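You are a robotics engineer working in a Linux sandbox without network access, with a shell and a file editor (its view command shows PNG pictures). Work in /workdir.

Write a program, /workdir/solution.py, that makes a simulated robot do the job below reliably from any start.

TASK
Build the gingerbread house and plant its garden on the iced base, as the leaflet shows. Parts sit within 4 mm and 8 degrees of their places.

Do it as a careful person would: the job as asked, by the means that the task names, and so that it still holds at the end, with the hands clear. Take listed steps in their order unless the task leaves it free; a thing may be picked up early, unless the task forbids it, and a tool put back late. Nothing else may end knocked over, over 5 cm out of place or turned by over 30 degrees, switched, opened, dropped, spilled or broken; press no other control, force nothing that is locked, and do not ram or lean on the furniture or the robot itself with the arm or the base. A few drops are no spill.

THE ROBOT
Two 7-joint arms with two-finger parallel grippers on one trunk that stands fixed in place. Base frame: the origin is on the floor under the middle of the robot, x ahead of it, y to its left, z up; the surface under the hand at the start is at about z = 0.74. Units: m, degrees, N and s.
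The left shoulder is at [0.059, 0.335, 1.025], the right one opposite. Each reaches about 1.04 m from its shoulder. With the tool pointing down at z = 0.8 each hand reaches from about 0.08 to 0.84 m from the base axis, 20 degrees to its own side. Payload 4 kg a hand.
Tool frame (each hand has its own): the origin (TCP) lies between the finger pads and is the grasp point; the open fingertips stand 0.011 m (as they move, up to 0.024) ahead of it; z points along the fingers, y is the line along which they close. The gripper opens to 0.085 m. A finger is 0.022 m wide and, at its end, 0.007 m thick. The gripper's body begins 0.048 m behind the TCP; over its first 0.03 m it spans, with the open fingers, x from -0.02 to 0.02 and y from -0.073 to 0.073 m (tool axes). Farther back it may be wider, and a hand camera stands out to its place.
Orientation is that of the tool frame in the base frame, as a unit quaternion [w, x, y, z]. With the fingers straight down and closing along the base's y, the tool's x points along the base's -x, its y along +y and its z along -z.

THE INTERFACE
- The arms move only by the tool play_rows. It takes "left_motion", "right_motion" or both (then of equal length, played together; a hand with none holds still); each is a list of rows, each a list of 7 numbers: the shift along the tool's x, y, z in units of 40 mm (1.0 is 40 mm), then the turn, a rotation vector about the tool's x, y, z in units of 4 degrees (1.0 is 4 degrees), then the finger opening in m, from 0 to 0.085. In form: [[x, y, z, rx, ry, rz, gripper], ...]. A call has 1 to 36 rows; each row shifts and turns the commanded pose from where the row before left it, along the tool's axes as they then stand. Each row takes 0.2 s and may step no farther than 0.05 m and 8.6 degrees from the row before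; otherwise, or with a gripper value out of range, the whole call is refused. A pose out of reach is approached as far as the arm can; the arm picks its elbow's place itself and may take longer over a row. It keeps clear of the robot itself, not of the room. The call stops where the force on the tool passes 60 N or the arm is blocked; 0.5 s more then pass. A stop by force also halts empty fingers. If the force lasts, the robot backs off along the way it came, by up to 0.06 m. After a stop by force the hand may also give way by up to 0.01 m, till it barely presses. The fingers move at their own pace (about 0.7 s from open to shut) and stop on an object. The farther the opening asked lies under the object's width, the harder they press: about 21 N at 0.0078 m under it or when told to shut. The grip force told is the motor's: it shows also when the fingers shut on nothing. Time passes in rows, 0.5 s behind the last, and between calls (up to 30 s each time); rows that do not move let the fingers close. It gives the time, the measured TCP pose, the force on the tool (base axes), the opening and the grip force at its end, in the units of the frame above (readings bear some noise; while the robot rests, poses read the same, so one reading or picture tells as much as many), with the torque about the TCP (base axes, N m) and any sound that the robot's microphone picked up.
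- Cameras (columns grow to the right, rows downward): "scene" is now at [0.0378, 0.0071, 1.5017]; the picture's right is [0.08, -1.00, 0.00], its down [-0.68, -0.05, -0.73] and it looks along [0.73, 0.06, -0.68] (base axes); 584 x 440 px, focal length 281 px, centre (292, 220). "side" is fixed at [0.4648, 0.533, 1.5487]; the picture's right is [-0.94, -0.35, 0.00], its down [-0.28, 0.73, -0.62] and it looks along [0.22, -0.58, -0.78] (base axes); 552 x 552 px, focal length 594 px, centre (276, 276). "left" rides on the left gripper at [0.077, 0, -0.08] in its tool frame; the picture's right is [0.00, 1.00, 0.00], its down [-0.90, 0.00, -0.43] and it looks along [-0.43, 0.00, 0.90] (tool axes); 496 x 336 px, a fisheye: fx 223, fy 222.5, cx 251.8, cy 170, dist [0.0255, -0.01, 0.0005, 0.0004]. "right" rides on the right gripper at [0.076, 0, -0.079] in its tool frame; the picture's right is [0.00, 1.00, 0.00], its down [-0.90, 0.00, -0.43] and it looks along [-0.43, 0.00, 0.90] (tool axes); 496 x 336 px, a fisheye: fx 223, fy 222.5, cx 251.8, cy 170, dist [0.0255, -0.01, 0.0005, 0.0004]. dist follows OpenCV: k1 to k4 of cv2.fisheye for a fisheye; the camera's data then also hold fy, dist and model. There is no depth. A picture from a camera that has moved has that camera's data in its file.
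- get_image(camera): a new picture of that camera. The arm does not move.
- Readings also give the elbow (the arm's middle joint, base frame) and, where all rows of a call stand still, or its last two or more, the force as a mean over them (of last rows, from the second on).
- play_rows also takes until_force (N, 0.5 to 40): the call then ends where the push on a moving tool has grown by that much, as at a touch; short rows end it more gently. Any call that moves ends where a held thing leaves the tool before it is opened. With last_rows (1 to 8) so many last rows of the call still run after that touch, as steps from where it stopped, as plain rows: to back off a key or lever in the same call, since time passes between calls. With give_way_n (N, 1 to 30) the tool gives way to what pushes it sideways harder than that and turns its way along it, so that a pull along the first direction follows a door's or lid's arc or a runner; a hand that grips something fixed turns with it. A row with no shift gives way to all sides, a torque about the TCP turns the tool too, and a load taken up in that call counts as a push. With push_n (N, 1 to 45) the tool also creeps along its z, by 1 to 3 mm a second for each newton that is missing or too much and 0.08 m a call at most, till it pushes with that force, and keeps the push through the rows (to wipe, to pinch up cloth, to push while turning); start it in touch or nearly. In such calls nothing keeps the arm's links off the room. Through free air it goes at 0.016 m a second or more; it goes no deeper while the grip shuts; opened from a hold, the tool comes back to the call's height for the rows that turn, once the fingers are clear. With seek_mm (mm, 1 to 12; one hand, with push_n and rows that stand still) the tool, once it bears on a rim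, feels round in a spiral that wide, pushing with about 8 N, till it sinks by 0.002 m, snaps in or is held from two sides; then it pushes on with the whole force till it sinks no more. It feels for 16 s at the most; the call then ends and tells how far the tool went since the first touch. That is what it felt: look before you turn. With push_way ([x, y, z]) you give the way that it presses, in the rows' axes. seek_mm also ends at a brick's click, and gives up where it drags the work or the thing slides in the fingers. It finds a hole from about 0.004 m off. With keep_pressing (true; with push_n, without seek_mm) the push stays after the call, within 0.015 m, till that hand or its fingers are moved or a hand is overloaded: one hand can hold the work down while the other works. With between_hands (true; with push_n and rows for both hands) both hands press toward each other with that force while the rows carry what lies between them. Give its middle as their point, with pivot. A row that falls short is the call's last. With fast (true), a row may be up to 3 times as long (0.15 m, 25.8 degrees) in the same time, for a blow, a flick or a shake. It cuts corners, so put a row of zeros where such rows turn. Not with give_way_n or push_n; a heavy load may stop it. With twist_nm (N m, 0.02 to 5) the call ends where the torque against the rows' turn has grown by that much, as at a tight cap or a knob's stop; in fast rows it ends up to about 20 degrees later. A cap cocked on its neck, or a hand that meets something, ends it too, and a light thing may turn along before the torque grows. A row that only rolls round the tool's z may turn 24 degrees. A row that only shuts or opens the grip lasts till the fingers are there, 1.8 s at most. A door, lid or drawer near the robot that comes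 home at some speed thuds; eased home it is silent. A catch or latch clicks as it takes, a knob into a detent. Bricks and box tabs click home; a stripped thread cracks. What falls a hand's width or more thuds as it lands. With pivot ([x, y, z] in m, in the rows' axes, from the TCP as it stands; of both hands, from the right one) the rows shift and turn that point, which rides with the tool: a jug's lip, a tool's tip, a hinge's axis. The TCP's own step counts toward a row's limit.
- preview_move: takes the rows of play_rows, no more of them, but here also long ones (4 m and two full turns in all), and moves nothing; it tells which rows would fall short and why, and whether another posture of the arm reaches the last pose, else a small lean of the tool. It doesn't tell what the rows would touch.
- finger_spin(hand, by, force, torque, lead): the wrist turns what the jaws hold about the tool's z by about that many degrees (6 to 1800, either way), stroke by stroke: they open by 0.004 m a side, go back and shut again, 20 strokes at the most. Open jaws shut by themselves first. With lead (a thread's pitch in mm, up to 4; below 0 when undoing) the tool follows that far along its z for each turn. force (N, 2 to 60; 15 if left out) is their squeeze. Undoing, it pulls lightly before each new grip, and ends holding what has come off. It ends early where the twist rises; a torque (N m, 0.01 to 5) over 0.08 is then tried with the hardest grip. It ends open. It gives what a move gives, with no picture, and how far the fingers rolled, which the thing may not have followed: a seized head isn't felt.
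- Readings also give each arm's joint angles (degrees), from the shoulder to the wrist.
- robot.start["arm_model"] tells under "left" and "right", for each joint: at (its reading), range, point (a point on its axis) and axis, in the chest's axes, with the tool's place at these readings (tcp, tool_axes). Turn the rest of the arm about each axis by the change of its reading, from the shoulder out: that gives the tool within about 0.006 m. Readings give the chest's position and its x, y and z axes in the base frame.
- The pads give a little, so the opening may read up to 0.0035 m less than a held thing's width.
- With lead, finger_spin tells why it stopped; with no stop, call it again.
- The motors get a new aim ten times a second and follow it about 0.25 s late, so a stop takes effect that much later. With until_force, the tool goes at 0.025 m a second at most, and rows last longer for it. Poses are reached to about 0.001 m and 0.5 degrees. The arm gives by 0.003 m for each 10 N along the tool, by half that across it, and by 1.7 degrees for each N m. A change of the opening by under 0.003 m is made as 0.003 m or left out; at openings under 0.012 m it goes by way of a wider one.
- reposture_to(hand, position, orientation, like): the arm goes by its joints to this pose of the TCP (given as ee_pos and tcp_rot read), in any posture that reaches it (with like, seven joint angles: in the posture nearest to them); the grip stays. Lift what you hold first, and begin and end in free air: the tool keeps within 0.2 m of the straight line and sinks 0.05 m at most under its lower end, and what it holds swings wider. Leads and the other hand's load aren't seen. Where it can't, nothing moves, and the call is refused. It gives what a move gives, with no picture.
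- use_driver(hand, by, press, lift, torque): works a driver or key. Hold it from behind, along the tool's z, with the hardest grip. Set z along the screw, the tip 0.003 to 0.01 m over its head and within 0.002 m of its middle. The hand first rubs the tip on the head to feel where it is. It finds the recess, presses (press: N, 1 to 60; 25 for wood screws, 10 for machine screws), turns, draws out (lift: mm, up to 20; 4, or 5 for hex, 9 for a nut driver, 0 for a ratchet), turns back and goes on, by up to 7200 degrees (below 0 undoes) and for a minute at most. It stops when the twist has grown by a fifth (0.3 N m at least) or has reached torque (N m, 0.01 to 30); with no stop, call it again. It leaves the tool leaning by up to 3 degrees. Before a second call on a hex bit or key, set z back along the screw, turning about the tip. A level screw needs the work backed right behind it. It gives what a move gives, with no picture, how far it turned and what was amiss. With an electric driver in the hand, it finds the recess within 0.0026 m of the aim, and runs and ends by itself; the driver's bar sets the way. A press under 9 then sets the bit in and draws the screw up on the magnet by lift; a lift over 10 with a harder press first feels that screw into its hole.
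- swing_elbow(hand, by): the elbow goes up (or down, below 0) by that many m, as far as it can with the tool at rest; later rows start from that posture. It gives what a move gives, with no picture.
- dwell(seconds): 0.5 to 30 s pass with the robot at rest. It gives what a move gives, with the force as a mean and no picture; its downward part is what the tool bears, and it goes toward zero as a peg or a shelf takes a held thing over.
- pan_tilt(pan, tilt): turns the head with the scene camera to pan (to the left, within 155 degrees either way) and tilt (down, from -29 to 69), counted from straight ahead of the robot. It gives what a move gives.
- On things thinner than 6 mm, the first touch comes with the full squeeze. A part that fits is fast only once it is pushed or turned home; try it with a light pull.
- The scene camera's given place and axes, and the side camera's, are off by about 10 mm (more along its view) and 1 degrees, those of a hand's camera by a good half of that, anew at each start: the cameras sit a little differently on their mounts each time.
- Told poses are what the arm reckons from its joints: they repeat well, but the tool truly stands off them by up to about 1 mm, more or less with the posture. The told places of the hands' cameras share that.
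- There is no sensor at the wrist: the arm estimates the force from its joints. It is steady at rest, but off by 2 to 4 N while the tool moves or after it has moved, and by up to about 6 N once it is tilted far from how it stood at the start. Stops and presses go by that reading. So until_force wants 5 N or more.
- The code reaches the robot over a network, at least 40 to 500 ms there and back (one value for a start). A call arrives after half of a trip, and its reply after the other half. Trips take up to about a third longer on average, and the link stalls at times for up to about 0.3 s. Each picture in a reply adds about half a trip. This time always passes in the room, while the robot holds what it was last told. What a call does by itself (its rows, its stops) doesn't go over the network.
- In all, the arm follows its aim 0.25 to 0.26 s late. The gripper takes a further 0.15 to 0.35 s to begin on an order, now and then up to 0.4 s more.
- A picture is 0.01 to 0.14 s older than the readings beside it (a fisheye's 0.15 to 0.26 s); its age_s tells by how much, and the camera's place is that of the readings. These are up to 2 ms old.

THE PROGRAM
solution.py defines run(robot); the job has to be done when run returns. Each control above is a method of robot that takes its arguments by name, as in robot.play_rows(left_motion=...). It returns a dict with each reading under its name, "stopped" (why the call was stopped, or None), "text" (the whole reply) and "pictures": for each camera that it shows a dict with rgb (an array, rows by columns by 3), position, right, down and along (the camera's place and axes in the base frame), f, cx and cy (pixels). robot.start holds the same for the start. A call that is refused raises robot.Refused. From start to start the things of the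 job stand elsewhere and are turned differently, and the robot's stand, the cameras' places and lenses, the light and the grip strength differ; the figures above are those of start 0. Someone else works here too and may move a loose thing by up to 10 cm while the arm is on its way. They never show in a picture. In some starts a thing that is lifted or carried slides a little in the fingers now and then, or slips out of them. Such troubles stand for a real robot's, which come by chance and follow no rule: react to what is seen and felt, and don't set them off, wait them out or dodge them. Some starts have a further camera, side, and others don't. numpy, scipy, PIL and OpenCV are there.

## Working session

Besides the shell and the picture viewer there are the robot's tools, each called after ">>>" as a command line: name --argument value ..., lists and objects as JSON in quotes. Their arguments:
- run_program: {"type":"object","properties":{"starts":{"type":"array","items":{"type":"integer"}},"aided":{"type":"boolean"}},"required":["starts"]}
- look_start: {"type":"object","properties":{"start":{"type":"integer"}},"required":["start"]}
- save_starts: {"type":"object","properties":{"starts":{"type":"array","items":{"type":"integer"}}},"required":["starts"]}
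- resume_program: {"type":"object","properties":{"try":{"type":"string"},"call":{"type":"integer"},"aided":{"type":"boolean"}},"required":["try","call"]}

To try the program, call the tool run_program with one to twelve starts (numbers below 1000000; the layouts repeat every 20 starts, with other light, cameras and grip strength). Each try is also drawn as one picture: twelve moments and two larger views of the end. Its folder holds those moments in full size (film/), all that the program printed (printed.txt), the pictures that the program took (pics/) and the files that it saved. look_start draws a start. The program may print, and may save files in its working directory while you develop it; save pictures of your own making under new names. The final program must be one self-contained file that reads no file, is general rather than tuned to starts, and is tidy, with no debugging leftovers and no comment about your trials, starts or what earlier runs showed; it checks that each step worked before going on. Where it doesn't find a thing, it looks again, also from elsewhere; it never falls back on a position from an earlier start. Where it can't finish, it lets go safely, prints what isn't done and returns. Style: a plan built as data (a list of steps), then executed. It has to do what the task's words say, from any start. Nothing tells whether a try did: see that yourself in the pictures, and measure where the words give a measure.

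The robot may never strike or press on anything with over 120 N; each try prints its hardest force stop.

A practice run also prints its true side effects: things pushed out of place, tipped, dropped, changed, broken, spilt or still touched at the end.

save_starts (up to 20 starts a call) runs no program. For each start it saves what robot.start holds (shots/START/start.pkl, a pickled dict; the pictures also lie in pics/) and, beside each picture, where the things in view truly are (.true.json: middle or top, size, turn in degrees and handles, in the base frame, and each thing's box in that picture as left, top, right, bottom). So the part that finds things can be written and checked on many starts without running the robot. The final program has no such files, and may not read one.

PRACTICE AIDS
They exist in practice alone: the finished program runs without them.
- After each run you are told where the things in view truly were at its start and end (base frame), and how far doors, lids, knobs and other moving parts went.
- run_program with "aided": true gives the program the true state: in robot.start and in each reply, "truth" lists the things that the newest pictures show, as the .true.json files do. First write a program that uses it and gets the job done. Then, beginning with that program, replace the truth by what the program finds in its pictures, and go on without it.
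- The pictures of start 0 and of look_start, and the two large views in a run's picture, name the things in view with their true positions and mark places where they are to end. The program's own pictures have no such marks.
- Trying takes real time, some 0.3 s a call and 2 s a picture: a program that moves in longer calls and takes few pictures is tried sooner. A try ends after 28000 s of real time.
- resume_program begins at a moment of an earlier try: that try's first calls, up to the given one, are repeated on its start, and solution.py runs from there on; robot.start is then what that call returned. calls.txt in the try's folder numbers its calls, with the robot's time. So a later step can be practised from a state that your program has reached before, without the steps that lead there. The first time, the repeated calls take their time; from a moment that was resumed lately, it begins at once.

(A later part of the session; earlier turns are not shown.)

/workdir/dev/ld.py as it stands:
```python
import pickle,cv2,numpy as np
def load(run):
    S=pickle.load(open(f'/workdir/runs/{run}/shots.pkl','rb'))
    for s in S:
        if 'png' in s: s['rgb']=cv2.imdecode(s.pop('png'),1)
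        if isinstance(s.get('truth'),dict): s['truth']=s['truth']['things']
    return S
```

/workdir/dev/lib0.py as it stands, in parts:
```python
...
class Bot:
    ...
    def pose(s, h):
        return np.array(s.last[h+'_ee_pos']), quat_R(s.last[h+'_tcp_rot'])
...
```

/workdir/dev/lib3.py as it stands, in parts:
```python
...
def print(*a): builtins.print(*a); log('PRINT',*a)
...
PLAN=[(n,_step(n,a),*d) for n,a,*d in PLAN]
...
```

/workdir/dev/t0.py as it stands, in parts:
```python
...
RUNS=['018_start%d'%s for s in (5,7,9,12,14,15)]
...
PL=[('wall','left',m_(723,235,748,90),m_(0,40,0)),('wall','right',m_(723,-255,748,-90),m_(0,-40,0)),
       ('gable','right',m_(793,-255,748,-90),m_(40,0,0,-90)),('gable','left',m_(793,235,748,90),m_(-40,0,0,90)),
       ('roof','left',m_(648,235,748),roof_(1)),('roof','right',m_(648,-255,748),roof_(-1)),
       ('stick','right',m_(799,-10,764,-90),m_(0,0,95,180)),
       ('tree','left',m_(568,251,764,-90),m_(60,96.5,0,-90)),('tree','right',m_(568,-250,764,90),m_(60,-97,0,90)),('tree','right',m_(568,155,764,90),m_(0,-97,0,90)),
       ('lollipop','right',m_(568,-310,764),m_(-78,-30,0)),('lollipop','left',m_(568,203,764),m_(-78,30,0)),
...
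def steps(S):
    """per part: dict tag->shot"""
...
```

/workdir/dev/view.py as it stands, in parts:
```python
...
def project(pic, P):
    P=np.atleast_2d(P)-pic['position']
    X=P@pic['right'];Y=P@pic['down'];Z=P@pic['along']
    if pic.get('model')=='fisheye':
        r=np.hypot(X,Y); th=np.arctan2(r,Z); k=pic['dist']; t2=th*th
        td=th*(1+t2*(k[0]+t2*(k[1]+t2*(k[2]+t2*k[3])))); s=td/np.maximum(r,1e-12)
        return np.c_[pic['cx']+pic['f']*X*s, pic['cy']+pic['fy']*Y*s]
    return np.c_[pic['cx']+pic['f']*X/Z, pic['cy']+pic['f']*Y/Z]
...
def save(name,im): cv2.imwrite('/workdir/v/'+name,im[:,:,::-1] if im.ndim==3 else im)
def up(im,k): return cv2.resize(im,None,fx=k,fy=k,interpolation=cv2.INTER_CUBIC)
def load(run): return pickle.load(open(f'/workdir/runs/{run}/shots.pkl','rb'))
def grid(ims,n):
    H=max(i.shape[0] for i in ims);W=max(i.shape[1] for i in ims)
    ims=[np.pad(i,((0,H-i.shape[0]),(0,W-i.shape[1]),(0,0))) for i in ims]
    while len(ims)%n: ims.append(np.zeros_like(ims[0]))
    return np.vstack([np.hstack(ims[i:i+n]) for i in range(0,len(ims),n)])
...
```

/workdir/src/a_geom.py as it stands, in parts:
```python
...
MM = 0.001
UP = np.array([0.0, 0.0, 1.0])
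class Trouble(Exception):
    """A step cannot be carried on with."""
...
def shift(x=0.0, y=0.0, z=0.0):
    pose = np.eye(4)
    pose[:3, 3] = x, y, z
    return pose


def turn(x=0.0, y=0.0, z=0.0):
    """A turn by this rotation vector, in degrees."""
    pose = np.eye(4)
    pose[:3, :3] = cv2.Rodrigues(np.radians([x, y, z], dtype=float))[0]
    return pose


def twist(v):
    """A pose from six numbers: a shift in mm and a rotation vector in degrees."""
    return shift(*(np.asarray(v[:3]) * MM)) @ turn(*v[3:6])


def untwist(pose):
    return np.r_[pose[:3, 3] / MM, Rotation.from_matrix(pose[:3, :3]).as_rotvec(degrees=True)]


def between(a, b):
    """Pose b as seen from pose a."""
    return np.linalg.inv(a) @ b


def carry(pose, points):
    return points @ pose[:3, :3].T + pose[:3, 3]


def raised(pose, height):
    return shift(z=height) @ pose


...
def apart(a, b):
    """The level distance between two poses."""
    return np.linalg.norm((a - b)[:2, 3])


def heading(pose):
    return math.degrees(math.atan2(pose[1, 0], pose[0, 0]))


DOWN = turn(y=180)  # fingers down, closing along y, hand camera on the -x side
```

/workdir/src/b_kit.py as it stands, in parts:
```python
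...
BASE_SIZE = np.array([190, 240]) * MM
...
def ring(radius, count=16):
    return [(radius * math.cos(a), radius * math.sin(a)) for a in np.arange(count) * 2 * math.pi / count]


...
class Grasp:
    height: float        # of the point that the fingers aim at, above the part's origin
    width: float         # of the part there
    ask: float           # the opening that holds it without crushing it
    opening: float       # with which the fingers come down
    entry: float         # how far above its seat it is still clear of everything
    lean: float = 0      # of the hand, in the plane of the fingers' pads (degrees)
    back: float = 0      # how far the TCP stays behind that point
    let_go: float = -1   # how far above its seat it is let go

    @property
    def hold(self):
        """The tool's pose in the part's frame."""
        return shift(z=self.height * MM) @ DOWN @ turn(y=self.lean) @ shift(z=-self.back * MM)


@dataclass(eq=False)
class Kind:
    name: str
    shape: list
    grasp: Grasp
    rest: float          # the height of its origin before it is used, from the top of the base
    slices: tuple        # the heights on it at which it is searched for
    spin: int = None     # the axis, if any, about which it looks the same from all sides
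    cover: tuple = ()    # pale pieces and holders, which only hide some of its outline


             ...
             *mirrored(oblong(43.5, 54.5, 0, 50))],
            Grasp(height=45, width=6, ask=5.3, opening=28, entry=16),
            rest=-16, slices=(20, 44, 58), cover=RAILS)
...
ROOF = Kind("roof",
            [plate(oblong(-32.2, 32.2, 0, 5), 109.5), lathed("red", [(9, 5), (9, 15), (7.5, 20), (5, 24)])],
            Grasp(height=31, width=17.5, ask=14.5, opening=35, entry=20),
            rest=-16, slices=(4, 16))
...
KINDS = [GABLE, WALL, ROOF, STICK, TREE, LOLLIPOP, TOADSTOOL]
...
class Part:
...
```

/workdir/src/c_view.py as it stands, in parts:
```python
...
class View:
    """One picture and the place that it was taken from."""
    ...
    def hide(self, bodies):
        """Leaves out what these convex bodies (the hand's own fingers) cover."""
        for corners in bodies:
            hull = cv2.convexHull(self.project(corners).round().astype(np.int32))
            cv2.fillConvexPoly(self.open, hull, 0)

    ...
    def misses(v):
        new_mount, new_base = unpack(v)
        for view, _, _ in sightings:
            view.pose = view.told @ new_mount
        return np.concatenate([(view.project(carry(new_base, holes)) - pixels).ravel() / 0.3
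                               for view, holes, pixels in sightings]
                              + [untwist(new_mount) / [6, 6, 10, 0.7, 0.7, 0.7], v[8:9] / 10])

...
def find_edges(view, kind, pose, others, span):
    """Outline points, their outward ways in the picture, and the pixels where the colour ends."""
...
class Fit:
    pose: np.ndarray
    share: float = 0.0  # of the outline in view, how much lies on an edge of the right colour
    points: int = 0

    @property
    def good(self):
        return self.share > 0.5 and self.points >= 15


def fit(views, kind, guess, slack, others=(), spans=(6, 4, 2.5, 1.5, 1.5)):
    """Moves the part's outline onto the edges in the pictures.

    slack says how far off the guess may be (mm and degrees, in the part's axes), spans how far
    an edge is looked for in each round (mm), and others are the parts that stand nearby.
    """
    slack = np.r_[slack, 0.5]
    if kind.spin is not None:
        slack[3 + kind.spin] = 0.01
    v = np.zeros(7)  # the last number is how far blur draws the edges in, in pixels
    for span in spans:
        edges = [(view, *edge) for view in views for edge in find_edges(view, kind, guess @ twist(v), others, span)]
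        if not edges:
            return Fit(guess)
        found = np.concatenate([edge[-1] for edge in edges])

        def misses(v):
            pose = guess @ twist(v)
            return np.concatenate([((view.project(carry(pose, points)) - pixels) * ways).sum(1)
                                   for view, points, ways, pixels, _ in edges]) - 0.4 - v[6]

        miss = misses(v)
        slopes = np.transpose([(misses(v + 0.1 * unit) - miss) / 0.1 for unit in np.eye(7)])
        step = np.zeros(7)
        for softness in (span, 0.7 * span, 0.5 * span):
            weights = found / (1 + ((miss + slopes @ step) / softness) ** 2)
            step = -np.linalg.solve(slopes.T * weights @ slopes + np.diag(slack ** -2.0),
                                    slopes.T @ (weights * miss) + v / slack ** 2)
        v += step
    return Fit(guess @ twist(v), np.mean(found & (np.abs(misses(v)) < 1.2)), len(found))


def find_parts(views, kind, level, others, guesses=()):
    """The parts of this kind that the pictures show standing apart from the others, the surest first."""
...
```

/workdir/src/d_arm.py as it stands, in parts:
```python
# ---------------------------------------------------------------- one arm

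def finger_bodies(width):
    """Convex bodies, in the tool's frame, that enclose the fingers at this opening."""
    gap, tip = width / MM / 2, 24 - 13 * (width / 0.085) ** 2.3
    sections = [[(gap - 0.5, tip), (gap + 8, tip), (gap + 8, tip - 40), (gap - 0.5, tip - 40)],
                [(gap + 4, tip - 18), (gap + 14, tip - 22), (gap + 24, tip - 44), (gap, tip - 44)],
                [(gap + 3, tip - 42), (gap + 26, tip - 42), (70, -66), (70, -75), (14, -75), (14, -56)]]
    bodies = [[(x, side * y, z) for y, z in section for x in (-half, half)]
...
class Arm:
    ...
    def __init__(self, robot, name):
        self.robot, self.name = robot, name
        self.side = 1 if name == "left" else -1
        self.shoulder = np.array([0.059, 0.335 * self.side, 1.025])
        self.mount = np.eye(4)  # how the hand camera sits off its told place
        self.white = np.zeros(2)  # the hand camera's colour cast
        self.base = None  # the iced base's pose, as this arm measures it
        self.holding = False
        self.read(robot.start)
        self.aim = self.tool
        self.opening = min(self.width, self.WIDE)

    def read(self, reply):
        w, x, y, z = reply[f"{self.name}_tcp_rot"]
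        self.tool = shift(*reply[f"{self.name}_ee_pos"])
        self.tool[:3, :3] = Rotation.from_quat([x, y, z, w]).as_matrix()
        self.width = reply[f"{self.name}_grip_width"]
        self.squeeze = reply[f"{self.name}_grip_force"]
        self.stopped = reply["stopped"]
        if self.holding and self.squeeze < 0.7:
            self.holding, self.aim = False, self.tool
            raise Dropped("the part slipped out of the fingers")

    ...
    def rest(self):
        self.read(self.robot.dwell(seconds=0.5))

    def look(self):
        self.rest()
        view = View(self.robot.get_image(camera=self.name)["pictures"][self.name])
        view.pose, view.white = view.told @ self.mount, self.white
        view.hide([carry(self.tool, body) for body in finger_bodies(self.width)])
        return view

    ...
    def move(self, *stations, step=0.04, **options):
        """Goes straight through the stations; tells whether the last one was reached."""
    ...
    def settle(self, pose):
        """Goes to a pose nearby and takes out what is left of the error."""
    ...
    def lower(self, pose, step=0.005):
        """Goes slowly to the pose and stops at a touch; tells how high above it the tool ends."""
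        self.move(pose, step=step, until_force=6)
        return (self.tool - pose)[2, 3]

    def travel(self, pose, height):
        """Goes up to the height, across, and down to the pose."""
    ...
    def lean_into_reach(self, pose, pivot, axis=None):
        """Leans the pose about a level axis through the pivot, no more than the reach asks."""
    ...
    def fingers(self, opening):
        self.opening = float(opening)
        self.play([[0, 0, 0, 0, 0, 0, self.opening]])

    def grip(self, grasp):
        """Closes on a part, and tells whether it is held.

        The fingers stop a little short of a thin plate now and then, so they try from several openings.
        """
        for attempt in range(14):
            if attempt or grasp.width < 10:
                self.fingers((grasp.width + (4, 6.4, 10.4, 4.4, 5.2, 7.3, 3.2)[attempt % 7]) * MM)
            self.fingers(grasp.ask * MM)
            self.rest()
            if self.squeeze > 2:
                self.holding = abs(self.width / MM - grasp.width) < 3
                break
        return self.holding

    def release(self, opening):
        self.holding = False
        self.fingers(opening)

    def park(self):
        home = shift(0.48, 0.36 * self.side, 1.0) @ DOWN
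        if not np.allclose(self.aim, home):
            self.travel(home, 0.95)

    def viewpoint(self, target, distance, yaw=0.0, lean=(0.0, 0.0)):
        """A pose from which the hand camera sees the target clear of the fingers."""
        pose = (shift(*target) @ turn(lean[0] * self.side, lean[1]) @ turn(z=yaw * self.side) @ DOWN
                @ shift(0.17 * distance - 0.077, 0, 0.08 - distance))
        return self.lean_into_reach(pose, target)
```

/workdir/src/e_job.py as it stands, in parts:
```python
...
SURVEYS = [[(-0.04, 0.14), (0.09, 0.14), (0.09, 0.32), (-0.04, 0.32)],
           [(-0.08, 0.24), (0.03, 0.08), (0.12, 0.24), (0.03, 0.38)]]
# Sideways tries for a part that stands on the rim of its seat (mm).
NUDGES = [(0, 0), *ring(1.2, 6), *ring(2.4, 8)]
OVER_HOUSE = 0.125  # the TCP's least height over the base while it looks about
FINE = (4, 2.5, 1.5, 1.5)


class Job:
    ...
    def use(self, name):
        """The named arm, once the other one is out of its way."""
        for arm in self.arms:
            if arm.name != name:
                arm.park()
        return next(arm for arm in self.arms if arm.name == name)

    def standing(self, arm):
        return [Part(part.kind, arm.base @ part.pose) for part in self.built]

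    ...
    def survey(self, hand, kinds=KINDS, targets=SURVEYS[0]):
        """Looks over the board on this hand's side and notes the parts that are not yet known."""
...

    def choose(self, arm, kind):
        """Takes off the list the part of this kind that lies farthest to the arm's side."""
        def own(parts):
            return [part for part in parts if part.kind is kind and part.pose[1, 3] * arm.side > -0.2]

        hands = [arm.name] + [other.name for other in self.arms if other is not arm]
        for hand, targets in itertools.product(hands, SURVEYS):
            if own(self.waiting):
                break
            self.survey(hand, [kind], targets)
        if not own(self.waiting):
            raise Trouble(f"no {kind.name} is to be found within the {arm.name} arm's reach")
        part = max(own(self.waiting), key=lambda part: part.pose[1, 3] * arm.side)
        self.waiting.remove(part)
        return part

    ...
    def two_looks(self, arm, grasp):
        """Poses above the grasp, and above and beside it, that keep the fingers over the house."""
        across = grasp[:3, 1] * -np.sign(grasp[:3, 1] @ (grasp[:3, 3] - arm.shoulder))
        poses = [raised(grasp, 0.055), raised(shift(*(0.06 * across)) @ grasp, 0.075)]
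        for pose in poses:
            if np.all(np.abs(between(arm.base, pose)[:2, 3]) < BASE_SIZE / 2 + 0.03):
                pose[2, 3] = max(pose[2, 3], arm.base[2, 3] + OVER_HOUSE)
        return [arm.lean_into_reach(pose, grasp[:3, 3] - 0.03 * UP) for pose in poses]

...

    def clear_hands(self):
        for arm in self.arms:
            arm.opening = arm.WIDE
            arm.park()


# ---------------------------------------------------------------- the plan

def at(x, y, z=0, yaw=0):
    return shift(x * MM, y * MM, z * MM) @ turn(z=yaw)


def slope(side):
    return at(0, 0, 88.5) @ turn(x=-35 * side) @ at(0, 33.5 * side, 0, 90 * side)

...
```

```bash
cd /workdir/dev && python - <<'E'
from t0 import *
for run in RUNS:
    S=load(run); st=steps(S); print(run)
    for (k,h,T,Q),d in zip(PL,st):
        if k!='stick': continue
        for t,s in d.items():
            x=[x for x in s['truth'] if 'stick' in x['name']]
            print('   ',t,np.round(s['tool'][:3,3],4),round(s['w']*1000,1),[(a['centre'],a['yaw'],a['tilt']) for a in x])
E
grep -n "left the tool" ../runs/018_start*/log.txt | cut -c1-260
```

```text
018_start5
    look1 [ 0.7373 -0.0197  0.8919] 60.1 [([0.799, -0.01, 0.764], 0.0, 9)]
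    look2 [ 0.7961 -0.0209  0.8422] 60.1 [([0.799, -0.01, 0.764], 0.0, 9)]
    around [ 0.7957 -0.0194  0.7846] 26.0 [([0.799, -0.01, 0.764], 0.0, 9)]
    lifted [ 0.7912 -0.0192  0.8142] 10.0 [([0.799, -0.011, 0.764], 0.0, 81)]
    over [ 0.6431 -0.0099  0.9011] 10.0 [([0.799, -0.011, 0.764], 0.0, 81)]
    in [ 0.6439 -0.0095  0.8818] 10.0 [([0.799, -0.011, 0.764], 0.0, 81)]
    left [ 0.6433 -0.0101  0.935 ] 60.1 [([0.799, -0.011, 0.764], 0.0, 81)]
    left2 [ 0.6435 -0.0704  0.965 ] 60.1 [([0.799, -0.011, 0.764], 0.0, 81)]
018_start7
    look1 [ 0.7362 -0.02    0.8908] 60.0 [([0.799, -0.01, 0.764], 0.0, 9)]
    look2 [ 0.7953 -0.0203  0.8408] 60.0 [([0.799, -0.01, 0.764], 0.0, 9)]
    around [ 0.7954 -0.02    0.7854] 26.0 [([0.799, -0.01, 0.764], 0.0, 9)]
    lifted [ 0.7906 -0.0202  0.8155] 12.0 [([0.794, -0.01, 0.793], 0.0, 9)]
    over [ 0.6441 -0.0107  0.901 ] 12.0 [([0.654, -0.011, 0.879], -90.0, 18)]
    in [ 0.6437 -0.0099  0.8808] 12.0 [([0.654, -0.01, 0.859], -90.0, 18)]
    left [ 0.6432 -0.0105  0.9346] 60.4 [([0.653, -0.01, 0.859], -90.0, 15)]
    left2 [ 0.6438 -0.0698  0.9636] 60.4 [([0.653, -0.01, 0.859], -90.0, 15)]
018_start9
    look1 [ 0.7372 -0.0192  0.8934] 59.9 [([0.799, -0.01, 0.764], 0.0, 9)]
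    look2 [ 0.7955 -0.0202  0.8408] 59.9 [([0.799, -0.01, 0.764], 0.0, 9)]
    around [ 0.7958 -0.0201  0.7856] 25.9 [([0.799, -0.01, 0.764], 0.0, 9)]
    lifted [ 0.7905 -0.02    0.8139] 8.8 [([0.799, -0.01, 0.764], 0.0, 45)]
    over [ 0.6428 -0.0097  0.9   ] 8.8 [([0.799, -0.01, 0.764], 0.0, 45)]
    in [ 0.6437 -0.0094  0.8817] 9.2 [([0.799, -0.01, 0.764], 0.0, 45)]
    left [ 0.643  -0.0105  0.9344] 59.9 [([0.799, -0.01, 0.764], 0.0, 45)]
    left2 [ 0.6428 -0.0699  0.9647] 59.9 [([0.799, -0.01, 0.764], 0.0, 45)]
018_start12
    look1 [ 0.7368 -0.0199  0.8925] 59.5 [([0.799, -0.01, 0.764], 0.0, 9)]
    look2 [ 0.7954 -0.0204  0.8405] 59.5 [([0.799, -0.01, 0.764], 0.0, 9)]
    around [ 0.7959 -0.0206  0.7861] 25.6 [([0.799, -0.01, 0.764], 0.0, 9)]
    lifted [ 0.7908 -0.0205  0.8148] 12.0 [([0.794, -0.01, 0.794], 0.0, 9)]
    over [ 0.6435 -0.0094  0.9009] 12.0 [([0.653, -0.009, 0.88], -90.0, 18)]
    in [ 0.6436 -0.0092  0.881 ] 12.0 [([0.653, -0.009, 0.86], -90.0, 18)]
    left [ 0.6428 -0.0093  0.9352] 60.0 [([0.653, -0.01, 0.858], -90.0, 27)]
    left2 [ 0.6433 -0.0693  0.9658] 60.0 [([0.653, -0.01, 0.858], -90.0, 27)]
018_start14
    look1 [ 0.7367 -0.0208  0.8918] 60.1 [([0.799, -0.01, 0.764], 0.0, 9)]
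    look2 [ 0.7954 -0.0208  0.842 ] 60.1 [([0.799, -0.01, 0.764], 0.0, 9)]
    around [ 0.7957 -0.0198  0.7856] 26.0 [([0.799, -0.01, 0.764], 0.0, 9)]
    lifted [ 0.7912 -0.0196  0.8148] 12.0 [([0.794, -0.01, 0.793], 0.0, 8)]
    over [ 0.6428 -0.0103  0.9002] 12.0 [([0.652, -0.01, 0.879], -90.0, 17)]
    in [ 0.6434 -0.0105  0.8814] 12.0 [([0.652, -0.011, 0.86], -90.0, 17)]
    left [ 0.6428 -0.0105  0.9347] 60.1 [([0.652, -0.011, 0.859], -89.0, 20)]
    left2 [ 0.6429 -0.0701  0.9643] 60.1 [([0.652, -0.011, 0.859], -89.0, 20)]
018_start15
    look1 [ 0.7363 -0.0209  0.8896] 60.9 [([0.799, -0.01, 0.764], 0.0, 9)]
    look2 [ 0.795  -0.0209  0.8407] 60.9 [([0.799, -0.01, 0.764], 0.0, 9)]
    around [ 0.7959 -0.0206  0.7849] 25.5 [([0.799, -0.01, 0.764], 0.0, 9)]
    lifted [ 0.7912 -0.0203  0.8145] 11.9 [([0.795, -0.01, 0.794], 0.0, 9)]
    over [ 0.6431 -0.0101  0.9   ] 11.9 [([0.654, -0.01, 0.879], -90.0, 18)]
    in [ 0.6434 -0.0101  0.8804] 11.9 [([0.654, -0.01, 0.859], -90.0, 18)]
    left [ 0.6432 -0.0101  0.9332] 60.5 [([0.654, -0.01, 0.859], -90.0, 22)]
    left2 [ 0.6421 -0.0694  0.9638] 60.5 [([0.654, -0.01, 0.859], -90.0, 22)]
../runs/018_start15/log.txt:248:    left 6 [0.568 0.2   0.815] [14.7, 47.9, -13.7, 82.0, 27.5, 60.7, 49.8] [0.36 0.26 1.31] stopped in row 1 (left hand): the held thing left the tool; the commanded pose is now the measured one []
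../runs/018_start5/log.txt:162:    right 6 [ 0.791 -0.019  0.814] [10.7, 73.5, -19.2, 28.5, -4.0, 63.9, 79.5] [ 0.46 -0.26  1.15] stopped in row 6 (right hand): the held thing left the tool; the commanded pose is now the measured one []
../runs/018_start9/log.txt:166:    right 6 [ 0.79  -0.02   0.814] [10.2, 74.0, -22.0, 27.8, -1.0, 64.6, 78.6] [ 0.46 -0.26  1.14] stopped in row 6 (right hand): the held thing left the tool; the commanded pose is now the measured one []
```

```bash
cd /workdir && grep -h "measure_hold" runs/02[45]_*/log.txt | awk '{print $3}' | sort | uniq -c | head -1; for k in wall gable roof stick tree lollipop toadstool; do echo $k; grep -H "measure_hold $k" runs/02[45]_*/log.txt | sed 's/runs.0.._start//; s/.log.txt: *fit measure_hold [a-z]* / /' | python3 -c "
import sys,re,numpy as np
for l in sys.stdin:
    B=re.findall(r'\[[^\]]*\]',l); v=[np.array([float(x) for x in re.findall(r'-?\d+\.\d+',b)]) for b in B[1:3]]
    t=v[0][:3]-v[1]
    if np.abs(t).max()>1.6 or np.abs(v[0][3:]).max()>1.7: print('   ',l.split()[0],'true',t.round(1),'seen',v[0],l.split()[-1])
"; done
```

```text
     18 gable
wall
gable
    108 true [-0.6  0.6 -1.8] seen [-0.4  0.1 -1.1  0.1  0.6 -0. ] tilt0
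roof
    101 true [-0.4  0.6 -1.7] seen [-0.4 -0.1 -0.9  0.2  0.1 -0.1] tilt35
    102 true [-1.8 -0.2 -0.4] seen [-1.8 -0.   0.1  0.1  1.5  0. ] tilt35
    103 true [-1.8  0.4  0.6] seen [ 0.1  0.2 -0.5  0.2  1.4  0.3] tilt35
    106 true [ 0.2 -0.1 -7.2] seen [-1.   0.1 -5.8 -0.1 -0.2  1.1] tilt35
    108 true [-1.8 -0.3  0.5] seen [-1.8 -0.4  0.9  0.2  1.  -0.3] tilt35
    108 true [-0.1  0.4 -2.8] seen [ 0.2  0.2 -3.1 -0.  -2.2  0.7] tilt33
stick
    104 true [0.8 1.6 2.3] seen [ 0.8  0.2  1.5  0.  -1.5 -0.2] tilt16
tree
    107 true [ 1.8 -0.3  0.3] seen [-0.2  0.1  0.2  0.   0.5  0. ] tilt0
lollipop
    102 true [-1.  -0.5  1.9] seen [ 0.8  0.1 -1.3 -0.1  0.8 -0. ] tilt0
    106 true [-1.   0.3  2.3] seen [ 1.   0.1 -0.9 -0.1  0.8  0. ] tilt0
toadstool
```

```bash
cd /workdir/dev && cat > u0.py <<'E'
import sys,pickle,glob,time
sys.path.insert(0,'/workdir/dev')
for f in sorted(glob.glob('/workdir/src/[a-e]_*.py')): exec(compile(open(f).read(),f,'exec'))
from view import grid,save,up
np.set_printoptions(precision=1,suppress=True,linewidth=200,floatmode='fixed')
def load(run):
    S=[]
    for f in sorted(glob.glob(f'/workdir/runs/{run}/shots?.pkl')): S+=pickle.load(open(f,'rb'))
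    return S
def vw(s):
    v=View(dict(s,rgb=cv2.imdecode(s['png'],1)))
    if 'tool' in s:
        v.pose=v.told@s['mount']; v.white=s['white']; v.hide([carry(s['tool'],c) for c in finger_bodies(s['w'])])
    return v
STEP={p[0]:p for p in PLAN}
def draw(v,kind,pose,others=(),k=3,half=None):
    im=up((255*(v.rgb/255*(0.55+0.45*v.open[...,None]))**0.75).astype(np.uint8),k); allp=[v.project(pose[:3,3])[None]]
    for pts,ways,px,ok in find_edges(v,kind,pose,others,1.5):
        m=v.project(carry(pose,pts)); allp.append(m)
        for a,b,o in zip(m,px,ok):
            good=o and np.linalg.norm(a-b)<1.6
            cv2.circle(im,tuple(((a+.5)*k).astype(int).tolist()),1,(0,255,255) if good else (255,0,255),-1)
    P=np.concatenate(allp); c=(P.min(0)+P.max(0))/2*k; hx,hy=half or (150,200)
    return cv2.getRectSubPix(im,(2*hx,2*hy),tuple(c.tolist()))
E
python - <<'E'
from u0 import *
ims=[]
for run in('025_start106','025_start105'):
    S=load(run)
    for s in S:
        if s.get('who')=='measure_hold' and s['step'] in('left wall','front gable','left roof','peppermint stick on the ridge','second tree','right lollipop','left lollipop','left toadstool') and (run[-1]=='6' or s['step'][-4:] in('ipop','tree','tool')):
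            K=STEP[s['step']][3]; ims.append(draw(vw(s),K,s['tool']@np.linalg.inv(K.grasp.hold),half=(190,170)))
save('a.png',grid(ims,4))
E
```

```text
(no output)
```

View /workdir/v/a.png

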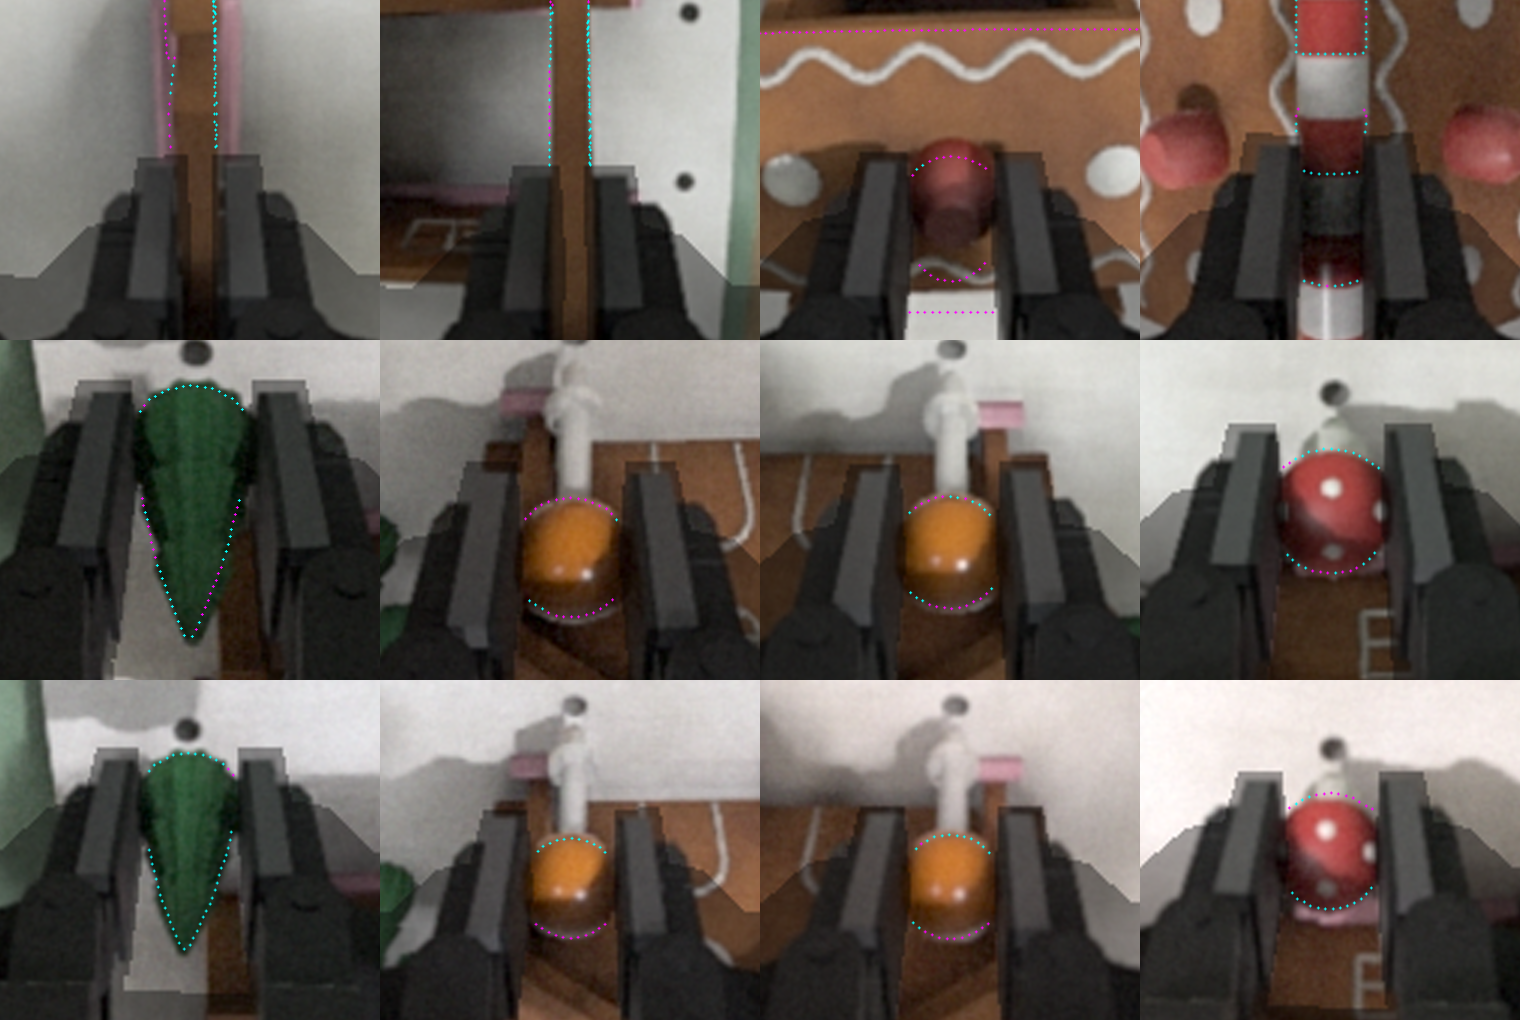

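```bash
cd /workdir && python - <<'E'
p='src/c_view.py'; s=open(p).read()
s=s.replace('''    slack says how far off the guess may be (mm and degrees, in the part's axes), spans how far
    an edge is looked for in each round (mm), and others are the parts that stand nearby.
    """
''','''    slack says how far off the guess may be (mm and degrees, in the part's axes at its grasp), spans how
    far an edge is looked for in each round (mm), and others are the parts that stand nearby.
    """
    def moved(v):
        return guess @ shift(z=kind.grasp.height * MM) @ twist(v) @ shift(z=-kind.grasp.height * MM)

''')
s=s.replace("find_edges(view, kind, guess @ twist(v), others, span)","find_edges(view, kind, moved(v), others, span)")
s=s.replace("            pose = guess @ twist(v)\n","            pose = moved(v)\n")
s=s.replace("return Fit(guess @ twist(v), np.mean","return Fit(moved(v), np.mean")
open(p,'w').write(s)
E
cd dev; cat > u1.py <<'E'
from u0 import *
import collections
D=[]
for run in sorted(glob.glob('/workdir/runs/02[45]_*')):
    run=run.split('/')[-1]; S=load(run); built=[]
    for s in S:
        if s.get('who')=='measure_hold':
            _,_,h,K,place,_=STEP[s['step']]
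            if not(K is ROOF and run[-3:] in('106','108')): D.append((K,vw(s),s['tool']@np.linalg.inv(K.grasp.hold),[Part(k,s['base']@p) for k,p in built]))
            built.append((K,place))
def test(slack,spans):
    print(slack,spans)
    for K in KINDS:
        out=[]
        for sl in([0]*6,[0,0,-4,0,0,0],[0,0,-7,0,0,0],[3,0,0,0,0,0],[0,0,0,0,5,0]):
            E=[];ok=[]
            for k,v,P,o in D[::1]:
                if k is not K: continue
                h=shift(z=K.grasp.height*MM); g=P@h@np.linalg.inv(twist(sl))@np.linalg.inv(h)
                f=fit([v],K,g,slack,o,spans); E.append(untwist(between(P,f.pose))[[0,2,4]]); ok.append(f.good)
            E=np.array(E); ok=np.array(ok)
            out.append('%3d%% x%.1f z%.1f r%.1f'%(100*ok.mean(),*(np.abs(E[ok]).max(0) if ok.any() else (9,9,9))))
        print('  %-9s'%K.name,' | '.join(out))
test([2,.4,2,.5,2,.5],FINE)
test([1,.4,3,.5,2,1],(6,4,2.5,1.5,1.5))
test([.7,.4,3,.5,1,1],(5,5,3,2,1.5,1.5))
E
time python u1.py
```

```text
[2, 0.4, 2, 0.5, 2, 0.5] (4, 2.5, 1.5, 1.5)
  gable     100% x1.3 z1.8 r1.3 | 100% x1.5 z3.5 r1.5 | 100% x1.3 z6.3 r1.1 | 100% x1.3 z2.1 r1.7 | 100% x4.1 z2.8 r4.9
  wall      100% x2.1 z1.6 r1.8 | 100% x2.6 z3.3 r1.5 | 100% x2.9 z5.8 r1.8 | 100% x2.2 z1.4 r1.5 | 100% x1.3 z1.4 r2.4
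  roof      100% x1.8 z1.1 r1.5 | 100% x2.0 z1.5 r1.4 | 100% x2.1 z1.8 r1.4 | 100% x2.0 z1.3 r1.4 | 100% x1.9 z1.1 r1.2
  stick     100% x0.8 z1.6 r1.5 | 100% x0.8 z2.0 r1.5 | 100% x0.8 z2.4 r1.4 | 100% x0.8 z1.6 r1.6 | 100% x0.8 z1.7 r2.2
  tree      100% x1.6 z0.8 r1.4 | 100% x2.9 z2.5 r1.1 | 100% x3.8 z3.7 r1.5 | 100% x2.3 z1.8 r1.2 | 100% x1.5 z1.5 r2.8
  lollipop   88% x2.0 z1.8 r0.3 |  66% x1.4 z1.9 r0.4 |  33% x3.3 z3.3 r0.4 |  94% x1.6 z1.6 r0.3 |  83% x5.2 z1.6 r5.2
  toadstool 100% x1.2 z0.8 r0.4 | 100% x1.7 z2.6 r0.5 | 100% x4.7 z9.0 r0.8 | 100% x0.9 z1.7 r0.9 | 100% x3.1 z1.0 r5.4
[1, 0.4, 3, 0.5, 2, 1] (6, 4, 2.5, 1.5, 1.5)
  gable     100% x1.2 z3.1 r1.2 | 100% x1.8 z3.0 r1.7 | 100% x1.5 z5.7 r1.3 | 100% x2.5 z3.5 r3.2 | 100% x3.5 z3.2 r3.9
  wall      100% x2.0 z2.8 r1.8 | 100% x2.2 z1.9 r1.9 | 100% x2.5 z3.6 r1.7 | 100% x2.4 z2.5 r2.2 | 100% x1.6 z3.1 r1.6
  roof      100% x1.7 z1.1 r1.7 | 100% x1.7 z1.4 r1.6 | 100% x1.8 z1.5 r1.5 | 100% x2.1 z2.0 r1.3 | 100% x1.7 z1.3 r1.3
  stick     100% x0.8 z1.6 r1.6 | 100% x0.8 z1.8 r1.5 | 100% x0.8 z2.0 r1.5 | 100% x0.8 z1.6 r1.6 | 100% x0.7 z1.8 r2.3
  tree      100% x1.0 z1.3 r1.5 | 100% x1.6 z1.2 r1.5 | 100% x1.8 z1.5 r1.6 | 100% x2.8 z3.2 r1.7 | 100% x0.9 z1.0 r2.4
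  lollipop   83% x0.7 z1.2 r0.3 |  88% x0.5 z1.5 r0.4 |  83% x0.6 z1.9 r0.4 |  77% x2.5 z3.4 r0.4 |  83% x4.0 z1.4 r5.2
  toadstool 100% x0.8 z1.1 r0.6 | 100% x0.7 z1.7 r0.5 | 100% x1.0 z2.2 r0.7 | 100% x1.9 z3.7 r1.3 | 100% x3.2 z1.7 r5.5
[0.7, 0.4, 3, 0.5, 1, 1] (5, 5, 3, 2, 1.5, 1.5)
  gable     100% x0.9 z3.0 r0.4 | 100% x0.8 z3.1 r0.4 | 100% x1.0 z5.8 r0.4 | 100% x1.6 z3.9 r1.5 | 100% x4.2 z4.6 r4.3
  wall      100% x1.5 z3.1 r1.0 | 100% x1.5 z1.9 r1.1 | 100% x1.9 z3.9 r1.2 | 100% x2.4 z3.9 r1.9 | 100% x2.2 z3.0 r3.5
  roof      100% x1.6 z1.3 r1.5 | 100% x1.7 z1.4 r1.5 | 100% x1.7 z1.5 r1.5 | 100% x2.3 z2.6 r0.9 | 100% x1.6 z1.5 r1.3
  stick     100% x0.8 z1.7 r0.9 | 100% x0.7 z1.9 r1.0 | 100% x0.7 z2.0 r1.1 | 100% x0.9 z1.7 r1.0 | 100% x0.7 z2.4 r3.5
  tree      100% x0.7 z1.5 r0.7 | 100% x1.0 z1.2 r0.7 | 100% x1.0 z1.2 r0.7 | 100% x2.9 z3.6 r0.9 | 100% x1.2 z1.3 r3.6
  lollipop   83% x0.3 z1.3 r0.1 |  77% x0.2 z1.6 r0.1 |  83% x0.3 z1.8 r0.1 |  66% x2.7 z3.8 r0.1 |  88% x3.6 z1.6 r5.1
  toadstool 100% x0.4 z1.3 r0.2 | 100% x0.3 z1.6 r0.1 | 100% x0.5 z1.9 r0.2 | 100% x2.5 z4.5 r0.4 | 100% x2.9 z2.0 r5.1
real	0m43.743s
user	0m42.538s
sys	0m0.360s
```

```bash
cd /workdir && python - <<'E'
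p='src/b_kit.py'; s=open(p).read()
s=s.replace('''    lean: float = 0      #''','''    inside: float = 8    # a touch lower than this above its seat shows that it has gone in
    lean: float = 0      #''')
s=s.replace("opening=28, entry=16)","opening=28, entry=16, inside=3)").replace("opening=35, entry=20)","opening=35, entry=20, inside=4)")
s=s.replace('''        return shift(z=self.height * MM) @ DOWN @ turn(y=self.lean) @ shift(z=-self.back * MM)
''','''        return shift(z=self.height * MM) @ DOWN @ turn(y=self.lean) @ shift(z=-self.back * MM)

    def slid(self, v):
        """A small movement of the part about the grasped point (mm and degrees)."""
        return shift(z=self.height * MM) @ twist(v) @ shift(z=-self.height * MM)

    def withdrawn(self, tool, distance):
        """The tool's pose, drawn back along the upright axis of the part between its fingers."""
        return tool @ between(self.hold, raised(self.hold, distance))
''')
s=s.replace("    name: str\n    shape","    name: str\n    count: int\n    shape")
for n,c in dict(wall=2,gable=2,roof=2,stick=1,tree=3,lollipop=2,toadstool=2).items(): s=s.replace('Kind("%s",'%n,'Kind("%s", %d,'%(n,c))
open(p,'w').write(s)

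p='src/c_view.py'; s=open(p).read()
s=s.replace('''    def moved(v):
        return guess @ shift(z=kind.grasp.height * MM) @ twist(v) @ shift(z=-kind.grasp.height * MM)

''','')
s=s.replace('''        edges = [(view, *edge) for view in views for edge in find_edges(view, kind, moved(v), others, span)]''',
'''        start = guess @ kind.grasp.slid(v)
        edges = [(view, *edge) for view in views for edge in find_edges(view, kind, start, others, span)]''')
s=s.replace("            pose = moved(v)\n","            pose = guess @ kind.grasp.slid(v)\n")
s=s.replace("            return Fit(guess)\n","            return Fit(guess, np.zeros(6))\n")
s=s.replace("    return Fit(moved(v), np.mean(found & (np.abs(misses(v)) < 1.2)), len(found))","    return Fit(guess @ kind.grasp.slid(v), v[:6], np.mean(found & (np.abs(misses(v)) < 1.2)), len(found))")
s=s.replace('''    pose: np.ndarray
    share: float = 0.0  # of''','''    pose: np.ndarray
    change: np.ndarray  # from the guess, in mm and degrees
    share: float = 0.0  # of''')
open(p,'w').write(s)

p='src/d_arm.py'; s=open(p).read()
s=s.replace('''        self.holding = False
        self.read(robot.start)''','''        self.holding = None  # the grasp with which a part is held
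        self.taken_at = None  # the tool's pose when it was taken
        self.read(robot.start)''')
s=s.replace("self.holding, self.aim = False, self.tool","self.holding, self.aim = None, self.tool")
s=s.replace('''        self.move(pose, step=step, until_force=6)
        return''','''        self.move(pose, step=step, until_force=6)
        self.rest()
        return''')
s=s.replace('''                self.holding = abs(self.width / MM - grasp.width) < 3
                break
        return self.holding

    def release(self, opening):
        self.holding = False
        self.fingers(opening)
''','''                if abs(self.width / MM - grasp.width) < 3:
                    self.holding, self.taken_at = grasp, self.aim
                break
        return self.holding is not None

    def let_go(self, grasp):
        """Opens the fingers, a little at first, and draws them clear of the part."""
        self.holding = None
        for gap in (4, 14):
            self.fingers((grasp.width + gap) * MM)
        self.move(grasp.withdrawn(self.aim, 0.055), step=0.015)

    def put_back(self):
        """Sets the held part down where it was taken from."""
        grasp = self.holding
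        above = grasp.withdrawn(self.taken_at, 0.03)
        self.travel(above, self.base[2, 3] + CARRY_HEIGHT)
        self.settle(above)
        self.lower(self.taken_at, step=0.0015)
        self.let_go(grasp)
''')
s=s.replace('''# ---------------------------------------------------------------- one arm
''','''

# ---------------------------------------------------------------- one arm

# Heights of the TCP over the base that clear the finished house, with empty fingers and with a part.
LOOK_HEIGHT, CARRY_HEIGHT = 0.125, 0.176

''')
open(p,'w').write(s)

p='src/e_job.py'; s=open(p).read()
s=s.replace('''# Sideways tries for a part that stands on the rim of its seat (mm).
NUDGES = [(0, 0), *ring(1.2, 6), *ring(2.4, 8)]
OVER_HOUSE = 0.125  # the TCP's least height over the base while it looks about
FINE = (4, 2.5, 1.5, 1.5)
''','''# Looks at the house: the hand's heading and lean.
OVERVIEWS = [(0, (0, -20)), (0, (-25, 0)), (270, (-20, 0))]
# Sideways tries for a part that lands on the rim of its seat (mm; it can lie farther off along the pads).
NUDGES = [(0, 0), *ring(1.3, 4), *ring(2.4, 8), (3.8, 0), (-3.8, 0), (5.2, 0), (-5.2, 0)]
FINE = (4, 2.5, 1.5, 1.5)
''')
s=s.replace("arm.base[2, 3] + OVER_HOUSE","arm.base[2, 3] + LOOK_HEIGHT")
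i=s.index('    def choose'); j=s.index('    def clear_hands'); k=s.index('# ---------------------------------------------------------------- the plan')
s=s[:i]+'''    def choose(self, hand, kind):
        """Takes off the list the part of this kind that lies farthest to the hand's side."""
        side = self.use(hand).side
        for name, targets in itertools.product((hand, "left" if hand == "right" else "right"), SURVEYS):
            if sum(part.kind is kind for part in self.waiting + self.built) < kind.count:
                self.survey(name, [kind], targets)
        parts = [part for part in self.waiting if part.kind is kind and part.pose[1, 3] * side > -0.2]
        if not parts:
            raise Trouble(f"no {kind.name} is to be found within the {hand} arm's reach")
        part = max(parts, key=lambda part: part.pose[1, 3] * side)
        self.waiting.remove(part)
        return part

    # ------------------------------------------------------------ taking a part

    @staticmethod
    def grasp_pose(arm, part, facing):
        """Where the tool takes a part: of the ways that its symmetry allows, the one nearest to facing."""
        change = heading(arm.base) + facing - heading(part.pose)
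        pose = part.pose @ turn(z=change if part.kind.spin == 2 else 180 * round(change / 180))
        return arm.lean_into_reach(pose @ part.kind.grasp.hold, pose[:3, 3], pose[:3, 0])

    @staticmethod
    def two_looks(arm, tool):
        """Poses above this pose of the tool, and above and beside it, that keep the fingers off the house."""
        across = tool[:3, 1] * -np.sign(tool[:3, 1] @ (tool[:3, 3] - arm.shoulder))
        poses = [raised(tool, 0.055), raised(shift(*(0.06 * across)) @ tool, 0.075)]
        for pose in poses:
            if np.all(np.abs(between(arm.base, pose)[:2, 3]) < BASE_SIZE / 2 + 0.03):
                pose[2, 3] = max(pose[2, 3], arm.base[2, 3] + LOOK_HEIGHT)
        return [arm.lean_into_reach(pose, tool[:3, 3] - 0.03 * UP) for pose in poses]

    def reach_round(self, arm, part, facing):
        """Measures the part closely and brings the open fingers round it; tells whether it is between them."""
        kind, views = part.kind, []
        arm.opening = 0.06
        above, beside = self.two_looks(arm, self.grasp_pose(arm, part, facing))
        for pose, height in ((beside, 0.16), (above, 0)):
            arm.travel(pose, arm.base[2, 3] + height)
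            views.append(arm.look())
        found = find_parts(views, kind, raised(arm.base, kind.rest * MM),
                           self.waiting + self.standing(arm), [part.pose])
        if not found or apart(found[0].pose, part.pose) > 0.025:
            self.waiting += found
            return False
        part.pose = found[0].pose
        tool = self.grasp_pose(arm, part, facing)
        arm.opening = kind.grasp.opening * MM
        arm.settle(kind.grasp.withdrawn(tool, 0.055))
        if arm.lower(tool) < 2.5 * MM:
            views.append(arm.look())
            slack = [3, 3, 0.5, 0.3, 0.3, 3]
            there = fit(views[-1:], kind, part.pose, slack, self.standing(arm), FINE)
            if there.good and apart(there.pose, part.pose) < 3 * MM:
                part.pose = fit(views, kind, part.pose, slack, self.standing(arm), FINE).pose
                arm.settle(self.grasp_pose(arm, part, facing))
                return True
        arm.move(kind.grasp.withdrawn(arm.aim, 0.055), step=0.015)
        self.waiting.append(part)
        return False

    def take(self, hand, kind, facing):
        """Finds a part of this kind and closes the fingers on it; tells whether that worked."""
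        part, arm = self.choose(hand, kind), self.use(hand)
        if not self.reach_round(arm, part, facing):
            return False
        if arm.grip(kind.grasp):
            return True
        arm.let_go(kind.grasp)
        self.waiting.append(part)
        return False

    # ------------------------------------------------------------ setting a part

    def measure_hold(self, arm, kind):
        """The tool's pose in the held part's frame, allowing for what it has clearly slid in the fingers."""
        seen = fit([arm.look()], kind, arm.tool @ np.linalg.inv(kind.grasp.hold), [0.7, 0.4, 3, 0.5, 1.3, 1.3],
                   self.standing(arm), spans=(5, 5, 3, 2, 1.5, 1.5))
        return between(kind.grasp.slid(seen.change * (np.abs(seen.change) > 2.2) * seen.good), kind.grasp.hold)

    def seat(self, arm, kind, place):
        """Lifts the held part, carries it to the place and lowers it in; tells whether it went home."""
        grasp = kind.grasp
        arm.move(grasp.withdrawn(arm.aim, 0.03), step=0.006)
        arm.travel(raised(place @ grasp.hold, grasp.entry * MM), arm.base[2, 3] + CARRY_HEIGHT)
        for nudge in NUDGES:
            goal = place @ at(*nudge) @ self.measure_hold(arm, kind)
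            arm.settle(raised(goal, grasp.entry * MM))
            if arm.lower(raised(goal, grasp.let_go * MM), step=0.0015) / MM + grasp.let_go < grasp.inside:
                return True
            arm.move(raised(arm.aim, (raised(goal, grasp.entry * MM) - arm.aim)[2, 3]), step=0.005)
        return False

    def overview(self, arm):
        arm.opening, views = arm.WIDE, []
        for yaw, lean in OVERVIEWS:
            arm.travel(arm.viewpoint(self.middle + 0.04 * UP, 0.24, yaw, lean), self.middle[2] + 0.19)
            views.append(arm.look())
        return views

    def measure_placed(self, arm, views, part):
        """Where the pictures show a part that ought to be in its place, and whether that is near enough."""
        others = [Part(other.kind, arm.base @ other.pose) for other in self.built if other is not part]
        seen = fit(views, part.kind, arm.base @ part.pose, [3, 3, 3, 2, 2, 3], others, FINE)
        error = untwist(between(arm.base @ part.pose, seen.pose))
        return seen, seen.good and np.all(np.abs(error) < [3.5, 3.5, 5.5, 7, 7, 7])

    def check(self, arm, part):
        """Tells whether the part just set is in its place; if it is seen elsewhere, notes it to be taken again."""
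        arm.opening, views = 0.06, []
        for pose in self.two_looks(arm, arm.base @ part.pose @ part.kind.grasp.hold):
            arm.travel(pose, 0)
            views.append(arm.look())
        seen, right = self.measure_placed(arm, views, part)
        if not right:
            seen, right = self.measure_placed(arm, views + self.overview(arm), part)
        if seen.good and not right:
            self.waiting.append(Part(part.kind, seen.pose))
        return right

    def set_part(self, hand, kind, place, facing):
        for _ in range(6):
            if not self.take(hand, kind, facing):
                continue
            arm, part = self.use(hand), Part(kind, place)
            try:
                if not self.seat(arm, kind, arm.base @ place):
                    arm.put_back()
                    continue
            except Dropped:
                print(f"The {kind.name} slipped out of the fingers; looking for it.")
                continue
            arm.let_go(kind.grasp)
            if self.check(arm, part):
                self.built.append(part)
                return
            facing = heading(place)
        raise Trouble(f"the {kind.name} could not be set in its place")

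    def inspect(self):
        views = self.overview(self.use("left")) + self.overview(self.use("right"))
        amiss = [part.kind.name for part in self.built if not self.measure_placed(self.use("right"), views, part)[1]]
        if amiss:
            raise Trouble(f"not seen in place: {', '.join(amiss)}")

    def clear_hands(self):
        for arm in self.arms:
            if arm.holding:
                arm.put_back()
        for arm in self.arms:
            arm.opening = arm.WIDE
            arm.park()


'''+s[k:]
s=s.replace('''def at(x, y, z=0, yaw=0):
    return shift(x * MM, y * MM, z * MM) @ turn(z=yaw)


''','')
open(p,'w').write(s)
p='src/a_geom.py'; s=open(p).read()
s=s.replace('''def twist(v):''','''def at(x, y, z=0, yaw=0):
    """A level pose, in mm and degrees."""
    return shift(x * MM, y * MM, z * MM) @ turn(z=yaw)


def twist(v):''')
open(p,'w').write(s)
E
cat src/e_job.py | sed -n 1,20p; tail -32 src/e_job.py | head -8
```

```text
# ---------------------------------------------------------------- the job

HEAD_POSES = [(0, 48), (20, 48), (-20, 48), (0, 60), (0, 35), (45, 48), (-45, 48)]
# Looks at the base: how far to the arm's own side of its middle, the distance, the hand's heading and lean.
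TOUR = [(0, 0.24, 0, (0, 0)), (0.1, 0.18, 0, (0, 0)), (-0.1, 0.18, 0, (0, 0)), (0, 0.2, 0, (0, -25)),
        (0, 0.2, 30, (25, 0)), (0.05, 0.18, 90, (0, 0)), (0, 0.2, 90, (-25, 0)), (0, 0.2, 180, (0, -25)),
        (0, 0.19, 180, (0, 0)), (-0.05, 0.18, 270, (0, 0)), (0, 0.2, 270, (-25, 0))]
# Looks at the board, from the middle of the base: the usual ones, and others for a second search.
SURVEYS = [[(-0.04, 0.14), (0.09, 0.14), (0.09, 0.32), (-0.04, 0.32)],
           [(-0.08, 0.24), (0.03, 0.08), (0.12, 0.24), (0.03, 0.38)]]
# Looks at the house: the hand's heading and lean.
OVERVIEWS = [(0, (0, -20)), (0, (-25, 0)), (270, (-20, 0))]
# Sideways tries for a part that lands on the rim of its seat (mm; it can lie farther off along the pads).
NUDGES = [(0, 0), *ring(1.3, 4), *ring(2.4, 8), (3.8, 0), (-3.8, 0), (5.2, 0), (-5.2, 0)]
FINE = (4, 2.5, 1.5, 1.5)


class Job:
    ("find the parts on the right", Job.survey, "right"),
    ("measure the base with the left hand", Job.measure_base, "left"),
    ("find the parts on the left", Job.survey, "left"),
    ("left wall", Job.set_part, "left", WALL, at(0, 40), 90),
    ("right wall", Job.set_part, "right", WALL, at(0, -40), -90),
    ("back gable", Job.set_part, "right", GABLE, at(40, 0, yaw=-90), -90),
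    ("front gable", Job.set_part, "left", GABLE, at(-40, 0, yaw=90), 90),
    ("left roof", Job.set_part, "left", ROOF, slope(1), 0),
```

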